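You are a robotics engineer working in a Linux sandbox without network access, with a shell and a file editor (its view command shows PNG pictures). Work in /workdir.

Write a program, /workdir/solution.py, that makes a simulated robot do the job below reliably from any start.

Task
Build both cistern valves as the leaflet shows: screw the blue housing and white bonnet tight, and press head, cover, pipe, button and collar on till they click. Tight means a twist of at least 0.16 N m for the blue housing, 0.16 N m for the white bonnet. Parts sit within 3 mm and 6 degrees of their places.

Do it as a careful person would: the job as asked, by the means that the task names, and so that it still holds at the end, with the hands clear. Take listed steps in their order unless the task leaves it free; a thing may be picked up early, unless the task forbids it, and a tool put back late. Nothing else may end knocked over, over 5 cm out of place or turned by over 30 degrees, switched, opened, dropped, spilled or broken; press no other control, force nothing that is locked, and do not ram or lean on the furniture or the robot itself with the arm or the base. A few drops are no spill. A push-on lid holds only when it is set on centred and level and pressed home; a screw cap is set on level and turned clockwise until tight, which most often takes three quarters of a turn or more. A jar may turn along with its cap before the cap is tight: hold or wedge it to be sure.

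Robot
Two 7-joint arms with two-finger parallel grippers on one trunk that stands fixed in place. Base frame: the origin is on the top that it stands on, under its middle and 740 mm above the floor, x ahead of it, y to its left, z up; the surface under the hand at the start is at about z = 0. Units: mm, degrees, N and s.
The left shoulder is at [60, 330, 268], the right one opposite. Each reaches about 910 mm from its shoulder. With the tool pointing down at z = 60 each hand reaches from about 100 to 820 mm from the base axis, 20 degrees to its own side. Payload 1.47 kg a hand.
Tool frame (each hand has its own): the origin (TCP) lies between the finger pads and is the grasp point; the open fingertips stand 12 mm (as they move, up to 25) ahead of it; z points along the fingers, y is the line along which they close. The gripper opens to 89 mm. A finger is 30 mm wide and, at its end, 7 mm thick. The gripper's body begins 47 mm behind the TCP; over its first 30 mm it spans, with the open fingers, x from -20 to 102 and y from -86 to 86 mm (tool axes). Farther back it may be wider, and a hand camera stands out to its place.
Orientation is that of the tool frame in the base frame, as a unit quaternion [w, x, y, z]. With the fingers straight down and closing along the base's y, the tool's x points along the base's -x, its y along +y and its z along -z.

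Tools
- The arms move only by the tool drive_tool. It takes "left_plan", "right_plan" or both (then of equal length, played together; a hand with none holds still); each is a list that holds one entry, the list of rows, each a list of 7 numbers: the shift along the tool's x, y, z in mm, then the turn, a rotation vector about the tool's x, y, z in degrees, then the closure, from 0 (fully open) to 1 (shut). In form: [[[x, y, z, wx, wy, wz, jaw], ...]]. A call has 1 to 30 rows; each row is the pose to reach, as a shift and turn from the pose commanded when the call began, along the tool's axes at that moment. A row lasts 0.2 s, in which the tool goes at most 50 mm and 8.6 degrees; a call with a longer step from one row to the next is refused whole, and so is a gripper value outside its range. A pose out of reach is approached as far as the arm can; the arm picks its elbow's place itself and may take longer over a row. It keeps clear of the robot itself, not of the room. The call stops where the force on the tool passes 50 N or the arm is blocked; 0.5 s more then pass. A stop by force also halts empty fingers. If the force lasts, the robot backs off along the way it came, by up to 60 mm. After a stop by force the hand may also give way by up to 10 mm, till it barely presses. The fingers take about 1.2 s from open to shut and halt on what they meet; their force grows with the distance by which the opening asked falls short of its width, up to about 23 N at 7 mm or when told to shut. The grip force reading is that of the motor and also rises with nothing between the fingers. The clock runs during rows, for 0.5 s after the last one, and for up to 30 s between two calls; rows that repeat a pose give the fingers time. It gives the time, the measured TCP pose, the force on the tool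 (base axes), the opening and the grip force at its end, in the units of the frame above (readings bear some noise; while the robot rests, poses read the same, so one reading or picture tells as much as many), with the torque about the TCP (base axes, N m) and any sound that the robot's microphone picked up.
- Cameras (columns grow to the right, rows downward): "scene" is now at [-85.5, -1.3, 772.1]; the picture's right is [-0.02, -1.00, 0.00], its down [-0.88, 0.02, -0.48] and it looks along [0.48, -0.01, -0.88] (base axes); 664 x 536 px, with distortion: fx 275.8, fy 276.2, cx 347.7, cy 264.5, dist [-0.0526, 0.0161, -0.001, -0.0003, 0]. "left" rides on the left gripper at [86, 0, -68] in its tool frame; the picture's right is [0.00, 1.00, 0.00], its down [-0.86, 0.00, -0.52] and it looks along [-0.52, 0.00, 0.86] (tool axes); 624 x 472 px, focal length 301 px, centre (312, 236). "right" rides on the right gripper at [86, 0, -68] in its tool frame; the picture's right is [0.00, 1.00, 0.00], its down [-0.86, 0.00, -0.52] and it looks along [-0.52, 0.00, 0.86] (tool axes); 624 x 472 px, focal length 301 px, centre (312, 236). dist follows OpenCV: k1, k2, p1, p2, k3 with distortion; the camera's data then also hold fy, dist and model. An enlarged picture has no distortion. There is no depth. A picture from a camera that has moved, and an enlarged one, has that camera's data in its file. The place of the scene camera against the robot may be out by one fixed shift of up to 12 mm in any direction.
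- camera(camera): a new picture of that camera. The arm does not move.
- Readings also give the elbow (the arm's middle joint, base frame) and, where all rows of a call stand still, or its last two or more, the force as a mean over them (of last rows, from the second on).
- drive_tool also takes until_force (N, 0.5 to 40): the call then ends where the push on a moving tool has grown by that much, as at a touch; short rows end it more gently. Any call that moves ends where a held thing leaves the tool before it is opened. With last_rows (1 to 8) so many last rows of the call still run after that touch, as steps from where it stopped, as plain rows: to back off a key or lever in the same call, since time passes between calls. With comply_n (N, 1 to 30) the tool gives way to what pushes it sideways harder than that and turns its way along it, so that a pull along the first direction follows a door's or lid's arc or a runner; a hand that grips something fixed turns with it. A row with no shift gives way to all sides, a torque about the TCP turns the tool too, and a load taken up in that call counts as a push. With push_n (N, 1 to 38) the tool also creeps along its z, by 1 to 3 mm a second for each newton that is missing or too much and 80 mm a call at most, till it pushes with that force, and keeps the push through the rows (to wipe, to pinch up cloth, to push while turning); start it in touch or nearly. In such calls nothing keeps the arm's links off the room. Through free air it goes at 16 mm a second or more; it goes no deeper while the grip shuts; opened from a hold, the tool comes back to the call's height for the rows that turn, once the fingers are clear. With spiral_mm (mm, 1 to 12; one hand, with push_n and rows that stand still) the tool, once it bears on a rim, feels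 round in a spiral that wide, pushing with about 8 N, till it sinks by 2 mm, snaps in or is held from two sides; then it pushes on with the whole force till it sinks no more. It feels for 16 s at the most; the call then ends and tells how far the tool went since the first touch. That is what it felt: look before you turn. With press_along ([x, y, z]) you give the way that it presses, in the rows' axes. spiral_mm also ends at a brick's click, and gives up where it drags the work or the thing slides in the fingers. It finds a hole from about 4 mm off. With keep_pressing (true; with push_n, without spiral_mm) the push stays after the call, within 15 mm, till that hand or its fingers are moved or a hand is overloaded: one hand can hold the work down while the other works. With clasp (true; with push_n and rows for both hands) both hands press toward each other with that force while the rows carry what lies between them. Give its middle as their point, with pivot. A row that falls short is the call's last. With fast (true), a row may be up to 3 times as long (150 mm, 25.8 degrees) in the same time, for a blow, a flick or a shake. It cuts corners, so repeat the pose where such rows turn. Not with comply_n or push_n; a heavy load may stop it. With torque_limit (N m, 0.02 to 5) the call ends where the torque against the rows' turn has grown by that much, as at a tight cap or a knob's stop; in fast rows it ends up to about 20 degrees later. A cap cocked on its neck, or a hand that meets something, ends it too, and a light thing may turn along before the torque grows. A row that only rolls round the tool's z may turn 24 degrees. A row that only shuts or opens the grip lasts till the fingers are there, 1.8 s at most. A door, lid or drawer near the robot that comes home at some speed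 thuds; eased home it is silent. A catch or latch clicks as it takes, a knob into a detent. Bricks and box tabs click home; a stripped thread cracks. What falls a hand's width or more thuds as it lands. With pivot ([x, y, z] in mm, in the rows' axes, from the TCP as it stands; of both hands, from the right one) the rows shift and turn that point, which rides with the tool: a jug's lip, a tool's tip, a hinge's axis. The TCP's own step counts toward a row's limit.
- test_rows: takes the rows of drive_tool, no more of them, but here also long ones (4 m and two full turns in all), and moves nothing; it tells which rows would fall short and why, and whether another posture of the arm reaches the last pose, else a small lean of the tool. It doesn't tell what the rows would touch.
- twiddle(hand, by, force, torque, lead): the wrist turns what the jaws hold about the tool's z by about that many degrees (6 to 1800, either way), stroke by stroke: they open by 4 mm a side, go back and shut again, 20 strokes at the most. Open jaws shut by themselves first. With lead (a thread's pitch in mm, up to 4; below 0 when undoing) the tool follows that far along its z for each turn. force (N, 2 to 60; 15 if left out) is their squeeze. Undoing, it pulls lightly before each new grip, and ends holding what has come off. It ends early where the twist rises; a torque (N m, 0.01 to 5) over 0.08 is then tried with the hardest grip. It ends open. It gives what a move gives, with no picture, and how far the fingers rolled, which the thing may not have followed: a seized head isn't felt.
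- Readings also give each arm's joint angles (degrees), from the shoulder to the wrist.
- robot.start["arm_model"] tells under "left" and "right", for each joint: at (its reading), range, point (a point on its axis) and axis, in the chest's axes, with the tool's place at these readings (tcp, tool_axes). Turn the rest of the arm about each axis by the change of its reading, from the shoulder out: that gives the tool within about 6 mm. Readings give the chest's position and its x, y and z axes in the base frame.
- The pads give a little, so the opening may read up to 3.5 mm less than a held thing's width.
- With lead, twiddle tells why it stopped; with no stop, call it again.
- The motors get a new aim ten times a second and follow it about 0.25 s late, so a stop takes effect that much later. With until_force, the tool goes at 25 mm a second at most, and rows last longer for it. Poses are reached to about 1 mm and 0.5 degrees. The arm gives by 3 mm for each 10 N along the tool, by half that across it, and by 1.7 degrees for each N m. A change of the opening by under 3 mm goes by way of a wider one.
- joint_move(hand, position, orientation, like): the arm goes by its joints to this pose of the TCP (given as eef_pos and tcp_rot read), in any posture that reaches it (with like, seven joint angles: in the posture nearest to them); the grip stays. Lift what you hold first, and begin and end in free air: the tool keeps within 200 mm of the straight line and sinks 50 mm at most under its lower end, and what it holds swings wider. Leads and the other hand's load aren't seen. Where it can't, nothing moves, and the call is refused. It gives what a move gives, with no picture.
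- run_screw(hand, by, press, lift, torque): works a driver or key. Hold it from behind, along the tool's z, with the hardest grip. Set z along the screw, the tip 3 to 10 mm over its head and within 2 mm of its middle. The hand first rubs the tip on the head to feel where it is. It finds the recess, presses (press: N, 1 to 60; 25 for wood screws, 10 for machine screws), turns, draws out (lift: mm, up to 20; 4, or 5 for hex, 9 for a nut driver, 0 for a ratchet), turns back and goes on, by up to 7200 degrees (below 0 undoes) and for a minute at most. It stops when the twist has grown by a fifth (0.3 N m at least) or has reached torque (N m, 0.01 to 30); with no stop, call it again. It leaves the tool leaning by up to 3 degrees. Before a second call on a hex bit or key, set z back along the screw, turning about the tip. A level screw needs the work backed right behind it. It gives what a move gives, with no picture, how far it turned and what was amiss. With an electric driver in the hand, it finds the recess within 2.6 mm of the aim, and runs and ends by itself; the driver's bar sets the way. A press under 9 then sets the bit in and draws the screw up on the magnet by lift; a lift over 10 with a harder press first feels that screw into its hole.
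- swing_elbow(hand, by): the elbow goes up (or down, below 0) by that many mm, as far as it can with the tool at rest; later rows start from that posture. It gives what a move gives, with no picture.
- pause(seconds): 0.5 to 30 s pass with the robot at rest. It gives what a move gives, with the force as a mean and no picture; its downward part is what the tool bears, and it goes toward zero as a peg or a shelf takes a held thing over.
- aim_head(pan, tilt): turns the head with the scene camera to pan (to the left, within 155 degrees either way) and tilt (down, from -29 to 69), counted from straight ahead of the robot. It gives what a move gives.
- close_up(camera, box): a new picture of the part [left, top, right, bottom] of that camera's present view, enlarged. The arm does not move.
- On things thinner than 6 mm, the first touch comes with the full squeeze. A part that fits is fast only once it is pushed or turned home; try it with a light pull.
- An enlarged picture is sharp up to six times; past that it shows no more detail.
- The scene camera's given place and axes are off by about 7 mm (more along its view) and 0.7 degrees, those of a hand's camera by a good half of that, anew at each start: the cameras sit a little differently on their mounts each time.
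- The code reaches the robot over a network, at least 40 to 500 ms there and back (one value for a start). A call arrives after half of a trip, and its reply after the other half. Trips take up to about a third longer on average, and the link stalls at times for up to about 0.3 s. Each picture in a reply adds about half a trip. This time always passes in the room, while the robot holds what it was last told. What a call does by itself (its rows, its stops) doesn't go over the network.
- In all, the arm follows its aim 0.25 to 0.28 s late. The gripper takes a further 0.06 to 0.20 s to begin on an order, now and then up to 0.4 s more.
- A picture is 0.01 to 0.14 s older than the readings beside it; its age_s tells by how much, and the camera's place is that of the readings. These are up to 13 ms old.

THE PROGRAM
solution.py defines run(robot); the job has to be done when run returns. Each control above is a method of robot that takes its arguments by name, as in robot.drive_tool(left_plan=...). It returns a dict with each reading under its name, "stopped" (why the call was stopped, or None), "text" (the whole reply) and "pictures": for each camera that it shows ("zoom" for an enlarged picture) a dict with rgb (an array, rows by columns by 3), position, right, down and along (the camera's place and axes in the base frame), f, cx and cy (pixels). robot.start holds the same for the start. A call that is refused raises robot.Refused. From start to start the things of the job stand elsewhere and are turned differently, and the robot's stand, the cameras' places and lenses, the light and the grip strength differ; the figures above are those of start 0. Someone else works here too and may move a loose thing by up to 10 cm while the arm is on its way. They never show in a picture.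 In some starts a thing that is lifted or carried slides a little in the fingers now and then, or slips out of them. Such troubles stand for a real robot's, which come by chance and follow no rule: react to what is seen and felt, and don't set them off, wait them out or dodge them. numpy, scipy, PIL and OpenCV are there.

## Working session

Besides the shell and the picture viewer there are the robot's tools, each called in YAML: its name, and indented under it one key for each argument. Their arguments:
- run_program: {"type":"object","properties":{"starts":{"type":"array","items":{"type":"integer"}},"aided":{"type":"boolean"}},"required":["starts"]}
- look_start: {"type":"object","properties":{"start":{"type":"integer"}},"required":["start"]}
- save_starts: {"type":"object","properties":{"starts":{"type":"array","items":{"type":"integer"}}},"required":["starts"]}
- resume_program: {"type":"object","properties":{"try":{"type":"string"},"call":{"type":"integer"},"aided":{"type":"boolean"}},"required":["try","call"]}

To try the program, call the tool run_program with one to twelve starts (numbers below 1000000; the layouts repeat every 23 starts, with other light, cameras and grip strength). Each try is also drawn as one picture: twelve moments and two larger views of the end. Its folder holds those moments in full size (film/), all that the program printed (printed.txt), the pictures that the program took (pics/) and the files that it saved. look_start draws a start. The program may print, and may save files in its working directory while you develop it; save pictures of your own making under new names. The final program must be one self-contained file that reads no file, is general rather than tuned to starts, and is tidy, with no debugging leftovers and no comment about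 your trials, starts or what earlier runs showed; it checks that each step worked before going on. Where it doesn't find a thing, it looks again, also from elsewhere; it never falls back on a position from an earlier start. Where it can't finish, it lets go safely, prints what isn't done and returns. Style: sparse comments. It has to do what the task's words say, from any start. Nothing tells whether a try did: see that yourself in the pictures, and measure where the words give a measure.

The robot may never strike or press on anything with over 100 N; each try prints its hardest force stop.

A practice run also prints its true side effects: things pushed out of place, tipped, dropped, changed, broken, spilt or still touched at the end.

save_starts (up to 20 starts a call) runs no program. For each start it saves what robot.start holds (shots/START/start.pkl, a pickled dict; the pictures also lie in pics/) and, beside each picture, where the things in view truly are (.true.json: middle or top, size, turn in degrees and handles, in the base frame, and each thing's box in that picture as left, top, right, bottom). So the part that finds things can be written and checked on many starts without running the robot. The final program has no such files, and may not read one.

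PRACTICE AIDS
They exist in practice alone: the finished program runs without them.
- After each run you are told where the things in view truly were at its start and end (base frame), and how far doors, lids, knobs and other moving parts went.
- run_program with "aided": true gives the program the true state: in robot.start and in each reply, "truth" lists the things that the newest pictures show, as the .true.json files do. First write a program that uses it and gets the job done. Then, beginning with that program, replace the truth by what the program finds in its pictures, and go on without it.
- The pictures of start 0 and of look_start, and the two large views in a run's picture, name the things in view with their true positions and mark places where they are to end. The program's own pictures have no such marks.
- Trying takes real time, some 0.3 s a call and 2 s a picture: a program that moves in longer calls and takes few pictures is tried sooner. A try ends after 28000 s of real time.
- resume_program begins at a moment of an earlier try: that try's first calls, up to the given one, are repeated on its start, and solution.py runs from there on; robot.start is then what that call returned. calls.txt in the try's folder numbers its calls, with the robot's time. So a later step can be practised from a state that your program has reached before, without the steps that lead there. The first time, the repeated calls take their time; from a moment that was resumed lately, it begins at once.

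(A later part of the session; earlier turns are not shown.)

```bash
cd /workdir; for d in runs/032_*; do echo "== $d drops $(grep -c DROPPED $d/log.txt)"; grep -E 'PRINT|Error|can_sink.*False' $d/log.txt | grep -v -E 'Both valves|Setback: dropped' | cut -c1-150; done
```

```text
== runs/032_start70 drops 5
 947 1506.4 PRINT Setback: no grip on the spring was found
== runs/032_start72 drops 3
 220  349.3 PRINT Setback: things have been moved
== runs/032_start73 drops 5
 101  193.0 PRINT Setback: the teal float is not where it was
 585 1138.0 PRINT Setback: the cover is not where it was
 641 1221.6 PRINT Setback: the cover is not where it was
 871 1585.3 PRINT Setback: the cover was not found
1001 1810.6 PRINT Setback: the head is not where it was
== runs/032_start75 drops 1
  75  135.6 PRINT Setback: the seal is not where it was
 522  906.1 PRINT Setback: stopped in row 7 (left hand): the held thing left the tool; the commanded pose is now the measured one
== runs/032_start77 drops 2
 102  185.4 PRINT Setback: the teal float is not where it was
 443  855.7 PRINT Setback: stopped in row 9 (right hand): the held thing left the tool; the commanded pose is now the measured one
 612 1107.8 PRINT Setback: no grip on the pipe was found
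 767 1383.8 PRINT Setback: no grip on the pipe was found
 845 1518.0 PRINT Setback: no grip on the pipe was found
1046 1877.3 PRINT Setback: the pipe was not found
1136 2046.2 PRINT Setback: no grip on the pipe was found
1208 2186.5 PRINT Not done: pipe, rod, spring, button, collar
== runs/032_start80 drops 2
== runs/032_start82 drops 3
 680 1105.7 PRINT Setback: stopped in row 22 (left hand): the arm was blocked (arm near the robot's body); the commanded pose is now the measured one
 684 1108.2 PRINT Setback: no grip on the spring was found
 818 1240.2 PRINT Setback: the spring cannot be put down from this grip
 820 1254.6  PRINT the left arm fell short
 821 1255.5  PRINT the left arm fell short
 826 1261.2 PRINT Setback: the left arm fell short
== runs/032_start84 drops 4
 599 1015.2 PRINT Setback: the spring has left the fingers
```

```bash
cd /workdir; for r in 77 82; do echo == $r; n=$(grep DROPPED runs/032_start$r/log.txt | tail -1 | awk '{print $1}'); awk -v n=$n '$1>=n' runs/032_start$r/log.txt | grep -E 'DROPPED|PRINT|examine|candidates|= picking|dragging|drag|confirm' | grep -v '> examine' | cut -c1-230 | head -32; done
```

```text
== 77
 558 1024.9   DROPPED pipe 25/28 at <pipe [245.4, -249.6, 113.8] lean 0.0>
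 558 1024.9 PRINT Setback: dropped
 603 1094.2   = candidates pipe [12] -> [6]  TRUE [131.0, -294.0] z[-7.0, 31.0] tilt 95([145.0, -277.0, 35.0] [280.0, -88.0, 20.0] [274.0, -187.0, 5.0] [277.0, -241.0, 50.0]) 
 612 1107.8   < examine -> True <pipe [124.4, -264.0, 14.5] lean 95.4> TRUE [131.0, -294.0] z[-7.0, 31.0] tilt 95 (13s)
 612 1107.8  = picking <pipe [124.4, -264.0, 14.5] lean 95.4> stand -> None refusals 0 
 612 1107.8  = picking <pipe [124.4, -264.0, 14.5] lean 95.4> lie -> None refusals 0 
 612 1107.8  > drag <pipe [124.4, -264.0, 14.5] lean 95.4>
 612 1107.8   = dragging <pipe [124.4, -264.0, 14.5] lean 95.4> -> None  
 612 1107.8  < drag -> False  
 612 1107.8 PRINT Setback: no grip on the pipe was found
 652 1174.2   = candidates pipe [12] -> [6]  TRUE [131.0, -294.0] z[-7.0, 31.0] tilt 95([145.0, -274.0, 35.0] [280.0, -91.0, 20.0] [274.0, -187.0, 5.0] [-140.0, 350.0, 50.0]) 
 673 1215.9   < examine -> False None TRUE [131.0, -294.0] z[-7.0, 31.0] tilt 95 (36s)
 695 1266.9   < examine -> False None TRUE [131.0, -294.0] z[-7.0, 31.0] tilt 95 (37s)
 705 1293.4   < examine -> False None TRUE [131.0, -294.0] z[-7.0, 31.0] tilt 95 (20s)
 714 1309.9   < examine -> False None TRUE [131.0, -294.0] z[-7.0, 31.0] tilt 95 (13s)
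 758 1368.8   = candidates pipe [14] -> [5]  TRUE [131.0, -294.0] z[-7.0, 31.0] tilt 95([124.0, -283.0, 5.0] [478.0, 623.0, 35.0] [112.0, 683.0, 5.0] [151.0, 626.0, 5.0]) 
 767 1383.8   < examine -> True <pipe [124.5, -264.1, 14.5] lean 95.4> TRUE [131.0, -294.0] z[-7.0, 31.0] tilt 95 (11s)
 767 1383.8  = picking <pipe [124.5, -264.1, 14.5] lean 95.4> stand -> None refusals 0 
 767 1383.8  = picking <pipe [124.5, -264.1, 14.5] lean 95.4> lie -> None refusals 0 
 767 1383.8  > drag <pipe [124.5, -264.1, 14.5] lean 95.4>
 767 1383.8   = dragging <pipe [124.5, -264.1, 14.5] lean 95.4> -> None  
 767 1383.8  < drag -> False  
 767 1383.8 PRINT Setback: no grip on the pipe was found
 807 1448.7   = candidates pipe [12] -> [6]  TRUE [131.0, -294.0] z[-7.0, 31.0] tilt 95([145.0, -277.0, 35.0] [283.0, -88.0, 20.0] [280.0, -169.0, 35.0] [280.0, -241.0, 50.0]) 
 816 1462.5   < examine -> False None TRUE [131.0, -294.0] z[-7.0, 31.0] tilt 95 (16s)
 825 1476.2   < examine -> False None TRUE [131.0, -294.0] z[-7.0, 31.0] tilt 95 (16s)
 836 1499.0   < examine -> False None TRUE [131.0, -294.0] z[-7.0, 31.0] tilt 95 (24s)
 845 1518.0   < examine -> True <pipe [124.2, -264.3, 14.5] lean 95.4> TRUE [131.0, -294.0] z[-7.0, 31.0] tilt 95 (19s)
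 845 1518.0  = picking <pipe [124.2, -264.3, 14.5] lean 95.4> stand -> None refusals 0 
 845 1518.0  = picking <pipe [124.2, -264.3, 14.5] lean 95.4> lie -> None refusals 0 
 845 1518.0  > drag <pipe [124.2, -264.3, 14.5] lean 95.4>
 845 1518.0   = dragging <pipe [124.2, -264.3, 14.5] lean 95.4> -> None  
== 82
 625 1023.7   DROPPED spring 12/15 at <spring [277.0, 245.3, 227.0] lean 0.1>
 625 1023.7 PRINT Setback: dropped
 667 1080.0   = candidates spring [12] -> [7]  TRUE [147.0, 282.0] z[-3.0, 19.0] tilt 90([145.0, 281.0, 5.0] [172.0, 272.0, 50.0] [313.0, 101.0, 20.0] [295.8, 523.3, 10.5]) 
 677 1097.0   < examine -> True <spring [152.6, 273.2, 7.7] lean 90.0> TRUE [147.0, 282.0] z[-3.0, 19.0] tilt 90 (15s)
 677 1097.0  = picking <spring [152.6, 273.2, 7.7] lean 90.0> stand -> None refusals 0 
 679 1097.0  = picking <spring [152.6, 273.2, 7.7] lean 90.0> lie -> <move <hold left [9.9, 0.0, 20.6] -110.0> ([151.3, 275.1, 30.4] 122.11 -20.00) open 32 c4> refusals 0 (3s)
 680 1105.7 PRINT Setback: stopped in row 22 (left hand): the arm was blocked (arm near the robot's body); the commanded pose is now the measured one
 682 1108.2  = picking <spring [152.6, 273.2, 7.7] lean 90.0> stand -> None refusals 0 
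 684 1108.2  = picking <spring [152.6, 273.2, 7.7] lean 90.0> lie -> None refusals 2 
 684 1108.2  > drag <spring [152.6, 273.2, 7.7] lean 90.0>
 684 1108.2   = dragging <spring [152.6, 273.2, 7.7] lean 90.0> -> None  
 684 1108.2  < drag -> False  
 684 1108.2 PRINT Setback: no grip on the spring was found
 722 1160.2   = candidates spring [12] -> [7]  TRUE [147.0, 282.0] z[-3.0, 19.0] tilt 90([145.0, 281.0, 5.0] [295.3, 523.6, 10.5] [316.0, 98.0, 35.0] [172.0, 272.0, 50.0]) 
 737 1193.0   < examine -> False None TRUE [147.0, 282.0] z[-3.0, 19.0] tilt 90 (26s)
 749 1217.9   < examine -> False None TRUE [147.0, 282.0] z[-3.0, 19.0] tilt 90 (18s)
 758 1227.6   < examine -> True <spring [152.7, 273.7, 7.7] lean 90.0> TRUE [147.0, 282.0] z[-3.0, 19.0] tilt 90 (8s)
 758 1227.6  = picking <spring [152.7, 273.7, 7.7] lean 90.0> stand -> None refusals 0 
 760 1227.6  = picking <spring [152.7, 273.7, 7.7] lean 90.0> lie -> <move <hold left [9.9, 0.0, 20.6] -110.0> ([151.5, 275.6, 30.4] 122.99 -20.00) open 32 c4> refusals 0 (4s)
 764 1235.3   = confirm <spring [152.7, 273.7, 7.7] lean 90.0> -> <spring [152.0, 274.6, 7.7] lean 90.0>  ag(0.72 0.55 1.00) TRUE [147.0, 282.0] z[-3.0, 19.0] tilt 90 
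 818 1240.2 PRINT Setback: the spring cannot be put down from this grip
 820 1254.6  PRINT the left arm fell short
 821 1255.5  PRINT the left arm fell short
 826 1261.2 PRINT Setback: the left arm fell short
```

```bash
cd /workdir; tail -40 runs/032_start82/log.txt; ls runs/032_start82; wc -l src/*.py
```

```text
  File "solution.py", line 1620, in make_way
    self.rise(arm)
    ~~~~~~~~~^^^^^
  File "solution.py", line 1631, in rise
    arm.travel(climbs[0] if len(climbs) == 1 or arm.reaches(climbs[0]) else climbs[1])
    ~~~~~~~~~~^^^^^^^^^^^^^^^^^^^^^^^^^^^^^^^^^^^^^^^^^^^^^^^^^^^^^^^^^^^^^^^^^^^^^^^^
  File "solution.py", line 2033, in _travel2
    if not (_D['armed'] and job.hold and job.hold.arm is arm): return _travel(arm, stances, width)
                                                                      ~~~~~~~^^^^^^^^^^^^^^^^^^^^^
  File "solution.py", line 1043, in travel
    raise Setback(self.link.state['stopped'] or f'the {self.name} arm fell short')
<run_path>.Setback: the left arm fell short

During handling of the above exception, another exception occurred:

Traceback (most recent call last):
  File "solution.py", line 2018, in run
    try: job.run()
         ~~~~~~~^^
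  File "solution.py", line 1923, in run
    self.build()
    ~~~~~~~~~~^^
  File "solution.py", line 1914, in build
    self.attempt(self.step, part)
    ~~~~~~~~~~~~^^^^^^^^^^^^^^^^^
  File "solution.py", line 1904, in attempt
    action(*arguments)
    ~~~~~~^^^^^^^^^^^^
  File "solution.py", line 1977, in g
    try: r = f(self, *a, **k)
             ~^^^^^^^^^^^^^^^
  File "solution.py", line 1859, in step
    return self.search(part)
           ~~~~~~~~~~~^^^^^^
  File "solution.py", line 2046, in _search2
    if _D['lost'] > 1: raise SystemExit('lost for good')
                       ^^^^^^^^^^^^^^^^^^^^^^^^^^^^^^^^^
SystemExit: lost for good

 829 1263.9  END ['spring', 'button', 'collar'] real 1305
calls.txt
film
film.png
log.txt
pics
printed.txt
rec.pkl
solution.py
   296 src/a_model.py
   621 src/b_vision.py
   200 src/c_arm.py
   345 src/d_plan.py
   469 src/e_job.py
    28 src/x_drop.py
    23 src/x_near.py
     8 src/x_probe.py
     6 src/x_pull.py
    30 src/x_survey.py
    10 src/x_undo.py
    69 src/z_dbg.py
    21 src/z_rec.py
  2126 total
```

```bash
cd /workdir; cat src/e_job.py
```

```text
# Stances as (bearing, radius, height, roll, tilt).
PARK = (50, 380, 340, 120, 0)
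SURVEY = ((-40, 450, 360, 40, 15), (10, 400, 360, 20, 15), (-15, 380, 360, 105, 15),
          (30, 330, 360, 150, 15), (-45, 310, 360, 225, 15), (-20, 400, 360, 280, 15))
SECOND_SURVEY = ((35, 420, 330, 30, 20), (-10, 520, 340, 60, 20), (-35, 560, 340, 120, 20), (-60, 420, 330, 170, 20),
                 (-65, 290, 320, 260, 10), (0, 300, 320, 180, 10), (60, 300, 320, 140, 10))
# Rolls for each of three sides, close by and from afar.
CIRCLE = (((30, 60, 10), (120, 90, 60, 30)), ((140, 110, 170), (180, 155, 205)), ((250, 220, 285, 320), (240, 270, 300, 330)))
TIGHT, STEPS_PER_PART = 0.22, 16
THREAD_PITCH, THREAD_LENGTH = 3.0, 9.0


class Job:
    def __init__(self, robot):
        self.link = Link(robot)
        self.arms = [Arm(self.link, name) for name in SIDE]
        self.scene = Scene([arm.base for arm in self.arms])
        self.hold, self.secured = None, set()
        self.tries, self.examined, self.misses = dict.fromkeys(PARTS, STEPS_PER_PART), defaultdict(list), []

    # Looking

    def look(self, arm, points=None):
        """A picture from the hand camera, enlarged on the points if there are any."""
        camera, pose = self.scene.cameras[arm.name], arm.pose()
        if points is None:
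            picture = self.link.call('camera', camera=arm.name)['pictures'][arm.name]
        else:
            picture = self.link.call('close_up', camera=arm.name, box=arm.frame(points))['pictures']['zoom']
        return View(picture, camera, pose, arm.width)

    def close_look(self, arm, body, margin=12.0):
        return self.look(arm, np.concatenate([body.skin(15.0) + shift for shift in margin * np.r_[np.eye(3), -np.eye(3)]]))

    def survey(self, stances):
        views = []
        for arm in self.arms:
            self.make_way(arm)
            for stance in stances:
                way = arm.over(arm.polar(*stance), 320)
                if arm.reaches(way):
                    arm.travel(way, STROKE)
                    views.append(self.look(arm))
        return views

    def circle(self, arm, spot, height, points, beyond=-25):
        """Pictures of the points round a spot from three sides: from over it or, failing that, from farther off."""
        self.make_way(arm)
        views, planner = [], self.planner(None)
        for rolls, far_rolls in sorted(CIRCLE, reverse=arm.read('joint angles')[6] > -40):
            for roll, ahead in [*product(rolls, [beyond]), *product(far_rolls, (-110, -200))]:
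                yaw = arm.yaw_at(spot, roll)
                p = spot * [1, 1, 0] + ahead * heading(yaw) + height * UP
                p += heading(arm.bearing(p)) * (np.clip(arm.radius(p), 260, 600) - arm.radius(p))
                way = arm.over((p + arm.way_out((p, yaw, 0)), yaw, 0), height)
                if arm.sees(points.mean(0), way[-1], self.scene.fixed) and planner.clears(arm, way, None) and arm.reaches(way):
                    arm.travel(way, STROKE)
                    views.append(self.look(arm, points))
                    break
        return views

    def nearest_arm(self, point):
        return min(self.arms, key=lambda arm: abs(arm.radius(point) - 330))

    def explore(self):
        scene, views = self.scene, []
        for stances in (SURVEY, SECOND_SURVEY):
            views += self.survey(stances)
            if scene.find_fixture(views):
                break
        else:
            raise Setback('the fixture was not found')
        outline = np.concatenate([thing.skin(20.0) for thing in scene.fixture()])
        outline += 25 * unit(outline - scene.plate.middle)
        close = [view for arm in self.arms[::-1] for view in self.circle(arm, scene.plate.middle, 290, outline)]
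        scene.calibrate(views + close)
        scene.find_furniture(views)
        scene.find_missing(views)
        if len(scene.parts) < len(PARTS):
            views += self.survey(SECOND_SURVEY)
            scene.find_missing(views)
        scene.calibrate(views + close)
        scene.remember(views)

    def examine(self, part, place):
        """Takes close pictures of a place from all sides. Returns whether they show the part."""
        scene, views = self.scene, []
        region = place + (part.span + 22) * np.r_[np.eye(3), -np.eye(3)]
        scene.parts.pop(part, None)
        for arm in sorted(self.arms, key=lambda arm: arm is not self.nearest_arm(place)):
            views += self.circle(arm, place, scene.ceiling() + 50, region, beyond=50)
            if seen := scene.pose_near(part, place, views):
                scene.parts[part] = seen
            if seen or sum(view.shows(place[None], scene.things())[0] for view in views) > 2:
                break
        return part in scene.parts

    def search(self, part):
        """Looks for a part on its post and all over the table, first where it has not looked yet."""
        scene = self.scene
        for stances in (SURVEY, SECOND_SURVEY):
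            views = self.survey(stances)
            if scene.find_on_post(part, views):
                self.inspect(self.nearest_arm(scene.home(part).foot), part, at_hand=False)
            places = scene.candidates(part, views)
            places.sort(key=lambda place: sum(apart(place, other) < 15 for other in self.examined[part]))
            for place in places[:4]:
                if part not in scene.parts:
                    self.examined[part].append(place)
                    self.examine(part, place)
            if part in scene.parts:
                return self.find_again([body for body in scene.overlapped(scene.parts[part]) if body in scene.parts.values()])
        self.tries[part] -= STEPS_PER_PART // 3
        raise Setback(f'the {part.name} was not found')

    def find_again(self, bodies):
        for body in bodies:
            del self.scene.parts[body.shape]
        for body in bodies:
            self.search(body.shape)

    def check_neighbours(self, arm, part):
        """Finds again any loose part that is no longer where it stood."""
        scene, view = self.scene, self.look(arm)
        gone = [body for other, body in scene.parts.items() if other is not part and not scene.is_started(other) and scene.denies(body, view)]
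        if gone:
            self.find_again(gone)
            raise Setback('things have been moved')

    def inspect(self, arm, part, at_hand=True):
        """Notes where on its post the part sits, if it is there."""
        scene = self.scene
        region = np.concatenate([scene.home(part, z).skin(15.0) for z in (part.seat - 10, part.seat + 25)])
        region += 10 * unit((region - scene.home(part).foot) * [1, 1, 0])
        views = [self.look(arm, region)] if at_hand else []
        if not (views and scene.find_on_post(part, views) and scene.is_home(part)):
            views += self.circle(arm, scene.home(part).foot, scene.ceiling() + 65, region)
            if not (views and scene.find_on_post(part, views)):
                scene.parts.pop(part, None)

    # Moving

    def park(self, arm):
        stance = arm.polar(*PARK)
        if np.linalg.norm(arm.pose()[0] - stance[0]) > 15:
            self.rise(arm)
            arm.travel(arm.over(stance, 300))
        if abs(arm.read('joint angles')[2]) > 40:
            arm.straighten()

    def make_way(self, arm):
        for other in self.arms:
            if other is not arm:
                self.park(other)
        if not self.hold:
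            self.rise(arm)

    def planner(self, part, departure=None, parts=None):
        scene = self.scene if parts is None else self.scene.with_parts(parts)
        return Planner(scene, self.arms, part, self.make_way, departure)

    def rise(self, arm):
        if self.scene.plate:
            hold = self.hold if self.hold and self.hold.arm is arm else None
            climbs = self.planner(hold and hold.part).climbs(arm, arm.stance(), hold)
            if np.linalg.norm(climbs[0][-1][0] - arm.pose()[0]) > 11:
                arm.travel(climbs[0] if len(climbs) == 1 or arm.reaches(climbs[0]) else climbs[1])

    def gripping(self, hold):
        return any(abs(hold.arm.width - 2 * r + 0.6) < 3.2 for r, _ in hold.part.steps)

    def keep(self):
        """Makes sure that the part is still between the fingers."""
        hold = self.hold
        if not self.gripping(hold):
            raise Setback(f'the {hold.part.name} has left the fingers')

    def release(self, opening):
        hold, self.hold = self.hold, None
        self.scene.parts[hold.part] = hold.body()
        hold.arm.grip(opening)

    def withdraw(self, arm, part):
        """Straight up, till the fingers are over the part and whatever it sits on."""
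        body, (p, _, tilt) = self.scene.parts[part], arm.stance()
        top = max(thing.top for thing in self.scene.things() if isinstance(thing, Body) and apart(thing.middle, body.middle) < 8)
        arm.go(p + UP * max(top + 15 + hand_drop(tilt, 18) - p[2], 15))

    # Picking and placing

    def pick(self, move, planner):
        hold, scene = move.hold, self.scene
        arm, part, (p, R) = hold.arm, hold.part, pose_of(move.stance)
        body = scene.parts[part]
        arm.travel(planner.way(arm, move.climb), move.opening)
        if not arm.can_sink(move.stance):
            self.misses.append((arm, move.stance))
            raise Setback(f'the {arm.name} arm cannot get down to the {part.name}')
        self.check_neighbours(arm, part)
        seen = scene.confirm(body, self.close_look(arm, body, 18))
        if not seen:
            del scene.parts[part]
            raise Setback(f'the {part.name} is not where it was')
        scene.parts[part] = seen
        self.examined[part].clear()
        if np.linalg.norm(seen.middle - body.middle) > 3.5 or angle(seen.axis, body.axis) > 6:
            raise Setback(f'the {part.name} has shifted')
        p = p + seen.middle - body.middle
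        self.misses.append((arm, move.stance))
        if not arm.go(p + 12 * UP, R, step=20) or not arm.go(p + 2 * UP, R, until_force=12):
            raise Setback(f'the hand met something beside the {part.name}')
        arm.go(p, R)
        if np.linalg.norm(arm.pose()[0] - p) > 4:
            raise Setback(f'the hand did not reach the {part.name}')
        arm.grip(0)
        self.hold = hold.seen_at(seen)
        del scene.parts[part]
        self.keep()
        self.misses.clear()
        aside = scene.plate.escape(seen.skin(3.0), 3.0)
        if aside.any() and seen.bottom < PLATE_TOP / 2 and not scene.plate.covers(seen.middle):
            # The plate's edge overhangs.
            if not arm.follow([(p + aside + rise * UP, R) for rise in (1, 1, 10, 20, 32)], until_force=12):
                raise Setback(f'the {part.name} caught on the plate')

    def check_hold(self):
        """Measures how the part sits in the fingers."""
        self.keep()
        hold = self.hold
        seen = self.scene.track(hold.body(), self.close_look(hold.arm, hold.body(), 16), hold.arm.pose()[1])
        if seen:
            self.hold = hold.seen_at(seen)

    def carry(self, goal, climb):
        """Brings the held part over its goal. Returns the tool's pose there and the opening to let go with."""
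        arm = self.hold.arm
        here = arm.pose()[0]
        departure = [shifted(stance, (here - climb[0][0]) * [1, 1, 0]) for stance in climb]
        planner = self.planner(self.hold.part, departure)
        while move := planner.placing(self.hold, goal):
            way = planner.way(arm, move.climb, self.hold)
            if self.hold.body().lean < 35 and arm.reaches(low := planner.lowered(way, self.hold)):
                way = low
            arm.travel(way)
            if arm.can_sink(move.stance):
                self.check_hold()
                return *move.pose(self.hold), move.opening
            planner.refusals.append((arm, move.stance))
            planner.departure = move.climb
        raise Setback(f'the {self.hold.part.name} cannot be put down from this grip')

    def set_down(self, goal, climb):
        arm, part = self.hold.arm, self.hold.part
        p, R, opening = self.carry(goal, climb)
        if arm.go(p - 4 * UP, R, step=3, until_force=3) and arm.pose()[0][2] > p[2] + 2:
            raise Setback(f'the {part.name} did not get down to the table')
        self.keep()
        self.release(opening)
        body = self.scene.parts[part]
        self.withdraw(arm, part)
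        if self.examine(part, body.middle) and goal == 'lie' and len(part.steps) == 1:
            # Lying down, a plain cylinder looks much the same from either end.
            seen = self.scene.parts[part]
            self.scene.parts[part] = seen.flipped() if angle(seen.axis, body.axis) > 135 else seen

    def press(self, force, way=-UP, rows=4, **options):
        arm = self.hold.arm
        arm.still(rows, push_n=force, press_along=(arm.pose()[1].T @ way).tolist(), **options)
        self.keep()

    def lower(self, height):
        """Slides the held part down its post till its foot is at that height. It feels round only on a rim."""
        arm, part = self.hold.arm, self.hold.part
        spirals = [3, 3, 6]

        def left():
            return self.hold.body().foot[2] - height

        for _ in range(8):
            arm.go(arm.pose()[0] - (left() + 0.5) * UP, step=5, until_force=5)
            self.keep()
            stop = left()
            if stop > 2.5:
                self.press(5)
            if left() > max(stop - 3, 2.5) and arm.read('contact_force')[2] > 2:
                self.check_hold()
                if left() < min(7.5, part.entry - part.seat - 3):
                    return
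                if not spirals:
                    break
                self.press(7, rows=1, spiral_mm=spirals.pop(0))
            if left() < -5:
                break
            if left() < 2.5:
                return
        raise Setback(f'the {part.name} did not go on')

    def click(self):
        """Presses the held part home. Where no snap is heard, a light pull tells whether it is fast."""
        for force in (9, 13, 17):
            if 'snap' not in self.link.heard:
                self.press(force)
        height = self.hold.body().foot[2]
        if 'snap' not in self.link.heard:
            self.press(2.5, UP, rows=1)
        if self.hold.body().foot[2] < height + 3:
            self.secured.add(self.hold.part)

    def tighten(self):
        arm, part = self.hold.arm, self.hold.part
        if part in self.secured:
            # It went tight short of its seat, so its thread has to be started anew.
            self.secured.remove(part)
            self.link.call('twiddle', hand=arm.name, by=-540, force=30, lead=-THREAD_PITCH)
        for _ in range(4):
            reply = self.link.call('twiddle', hand=arm.name, by=720, force=20, torque=TIGHT, lead=THREAD_PITCH)
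            arm.jaw = arm.closure(arm.width)
            if 'torque asked' in reply['text']:
                self.secured.add(part)
            if 'stopped' in reply['text']:
                return

    def fit(self, climb=None):
        """Puts the held part on its post (it is there already if no climb is given), makes it fast and lets go."""
        arm, part = self.hold.arm, self.hold.part
        opening = part.width + 10
        if climb:
            p, R, opening = self.carry('post', climb)
            arm.settle(p + (part.entry - part.seat + 6) * UP, R)
        height = part.seat + THREAD_LENGTH * (part.joint == 'screw')
        if self.hold.body().foot[2] > height + 1:
            self.lower(height)
        if part is SPRING:
            arm.settle(arm.pose()[0] + (self.scene.home(part).foot - self.hold.body().foot) * [1, 1, 0])
        if part.joint == 'click':
            self.click()
        if part.joint == 'screw' and self.hold.square:
            self.tighten()
        self.release(max(opening, arm.width))
        self.withdraw(arm, part)
        self.inspect(arm, part)

    # The job

    def bring(self, part, goals):
        """Takes the part to the first of the goals that it can be gripped for. Returns whether there was one."""
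        planner = self.planner(part)
        for goal in goals:
            if move := planner.picking(self.scene.parts[part], goal, misses=self.misses):
                self.pick(move, planner)
                self.fit(move.climb) if goal == 'post' else self.set_down(goal, move.climb)
                return True
        return False

    def clear_posts(self):
        """Moves out the parts that would be hard to reach once the posts beside them are built up."""
        scene = self.scene
        for i, part in enumerate(PARTS):
            body = scene.parts.get(part)
            if body and part is not ROD and any(apart(body.foot, scene.post(name).foot) < 95 for name in POSTS):
                built = {other: scene.home(other) for other in PARTS[:i]}
                then = self.planner(part, parts=scene.parts | built).picking(body, 'post')
                if not then or then.cramp > 3.5:
                    now = self.planner(part).picking(body, 'stand')
                    if now and (not then or now.cramp < then.cramp - 1):
                        self.bring(part, ['stand'])

    def clear_round(self, body, goals):
        """Moves a loose neighbour that blocks the grip on a part. Returns whether there was one."""
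        parts = self.scene.parts
        for other in sorted(parts.values(), key=lambda other: apart(other.middle, body.middle))[1:4]:
            if other.bottom < 2 and other.lean < 4:
                planner = self.planner(body.shape, parts={part: rest for part, rest in parts.items() if rest is not other})
                if any(planner.picking(body, goal) for goal in goals) and self.bring(other.shape, ['stand']):
                    return True
        return False

    def drag(self, body):
        """Draws a part that offers no grip into the open. Returns whether there was a way to."""
        part, planner = body.shape, self.planner(body.shape)
        if apart(body.middle, self.scene.home(part).foot) < 10 or not (plan := planner.dragging(body)):
            return False
        move, stroke = plan
        arm, (p, R) = move.hold.arm, pose_of(move.stance)
        arm.travel(planner.way(arm, move.climb), 0)
        arm.go(p - 5 * UP, R, step=4, until_force=3)
        arm.go(arm.pose()[0] + stroke, step=4, push_n=3, until_force=10)
        arm.go(arm.pose()[0] + 30 * UP)
        self.examine(part, body.middle + 0.6 * stroke)
        return True

    def step(self, part):
        scene = self.scene
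        if part not in scene.parts:
            return self.search(part)
        body, planner = scene.parts[part], self.planner(part)
        if scene.is_started(part) and (move := planner.picking(body, 'post', square=part.joint == 'screw')):
            self.pick(move, planner)
            return self.fit()
        can_stand = part is not ROD
        goals = ['post'] * (body.lean < 35 or not can_stand) + ['stand'] * can_stand + ['lie'] * (body.lean >= 35)
        if not (self.bring(part, goals) or not self.misses and (self.clear_round(body, goals) or self.drag(body))):
            self.misses.clear()
            del scene.parts[part]
            raise Setback(f'no grip on the {part.name} was found')

    def let_go(self):
        """Sets the held part down on a free spot or, failing that, on whatever is under it."""
        hold = self.hold
        hold.arm.still(3)
        for goal in ('stand', 'lie'):
            try:
                if self.hold and self.gripping(hold):
                    self.rise(hold.arm)
                    self.set_down(goal, [hold.arm.stance()])
            except Setback as setback:
                print(setback)
        if self.hold:
            if hold.arm.width > 4:
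                hold.arm.go(hold.arm.pose()[0] - hold.body().bottom * UP, step=8, until_force=3)
            self.hold = None
            hold.arm.grip(hold.part.width + 10)

    def recover(self):
        """Gets the hands empty and clear after a setback."""
        if self.hold:
            with suppress(Exception):
                self.let_go()
        for arm in self.arms:
            try:
                self.rise(arm)
            except Setback:
                arm.straighten()

    def undone(self):
        return [part for part in PARTS if not (self.scene.is_home(part) and (part.joint == 'loose' or part in self.secured))]

    def attempt(self, action, *arguments):
        try:
            action(*arguments)
        except Exception as setback:
            print(f'Setback: {setback}')
            self.recover()

    def build(self):
        self.attempt(self.clear_posts)
        while (undone := self.undone()) and self.tries[part := undone[0]] > 0:
            self.tries[part] -= 1
            self.link.heard.clear()
            self.attempt(self.step, part)
            if 'pop' in self.link.heard:
                self.secured -= {other for other in PARTS if other.joint == 'click' and other.post == part.post}

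    def run(self):
        for _ in range(2):
            if not self.scene.first_views:
                self.attempt(self.explore)
        if self.scene.first_views:
            self.build()
        for arm in self.arms:
            self.attempt(self.park, arm)
        left = [part.name for part in self.undone()]
        print('Not done: ' + ', '.join(left) if left else 'Both valves are built.')


def run(robot):
    Job(robot).run()
```

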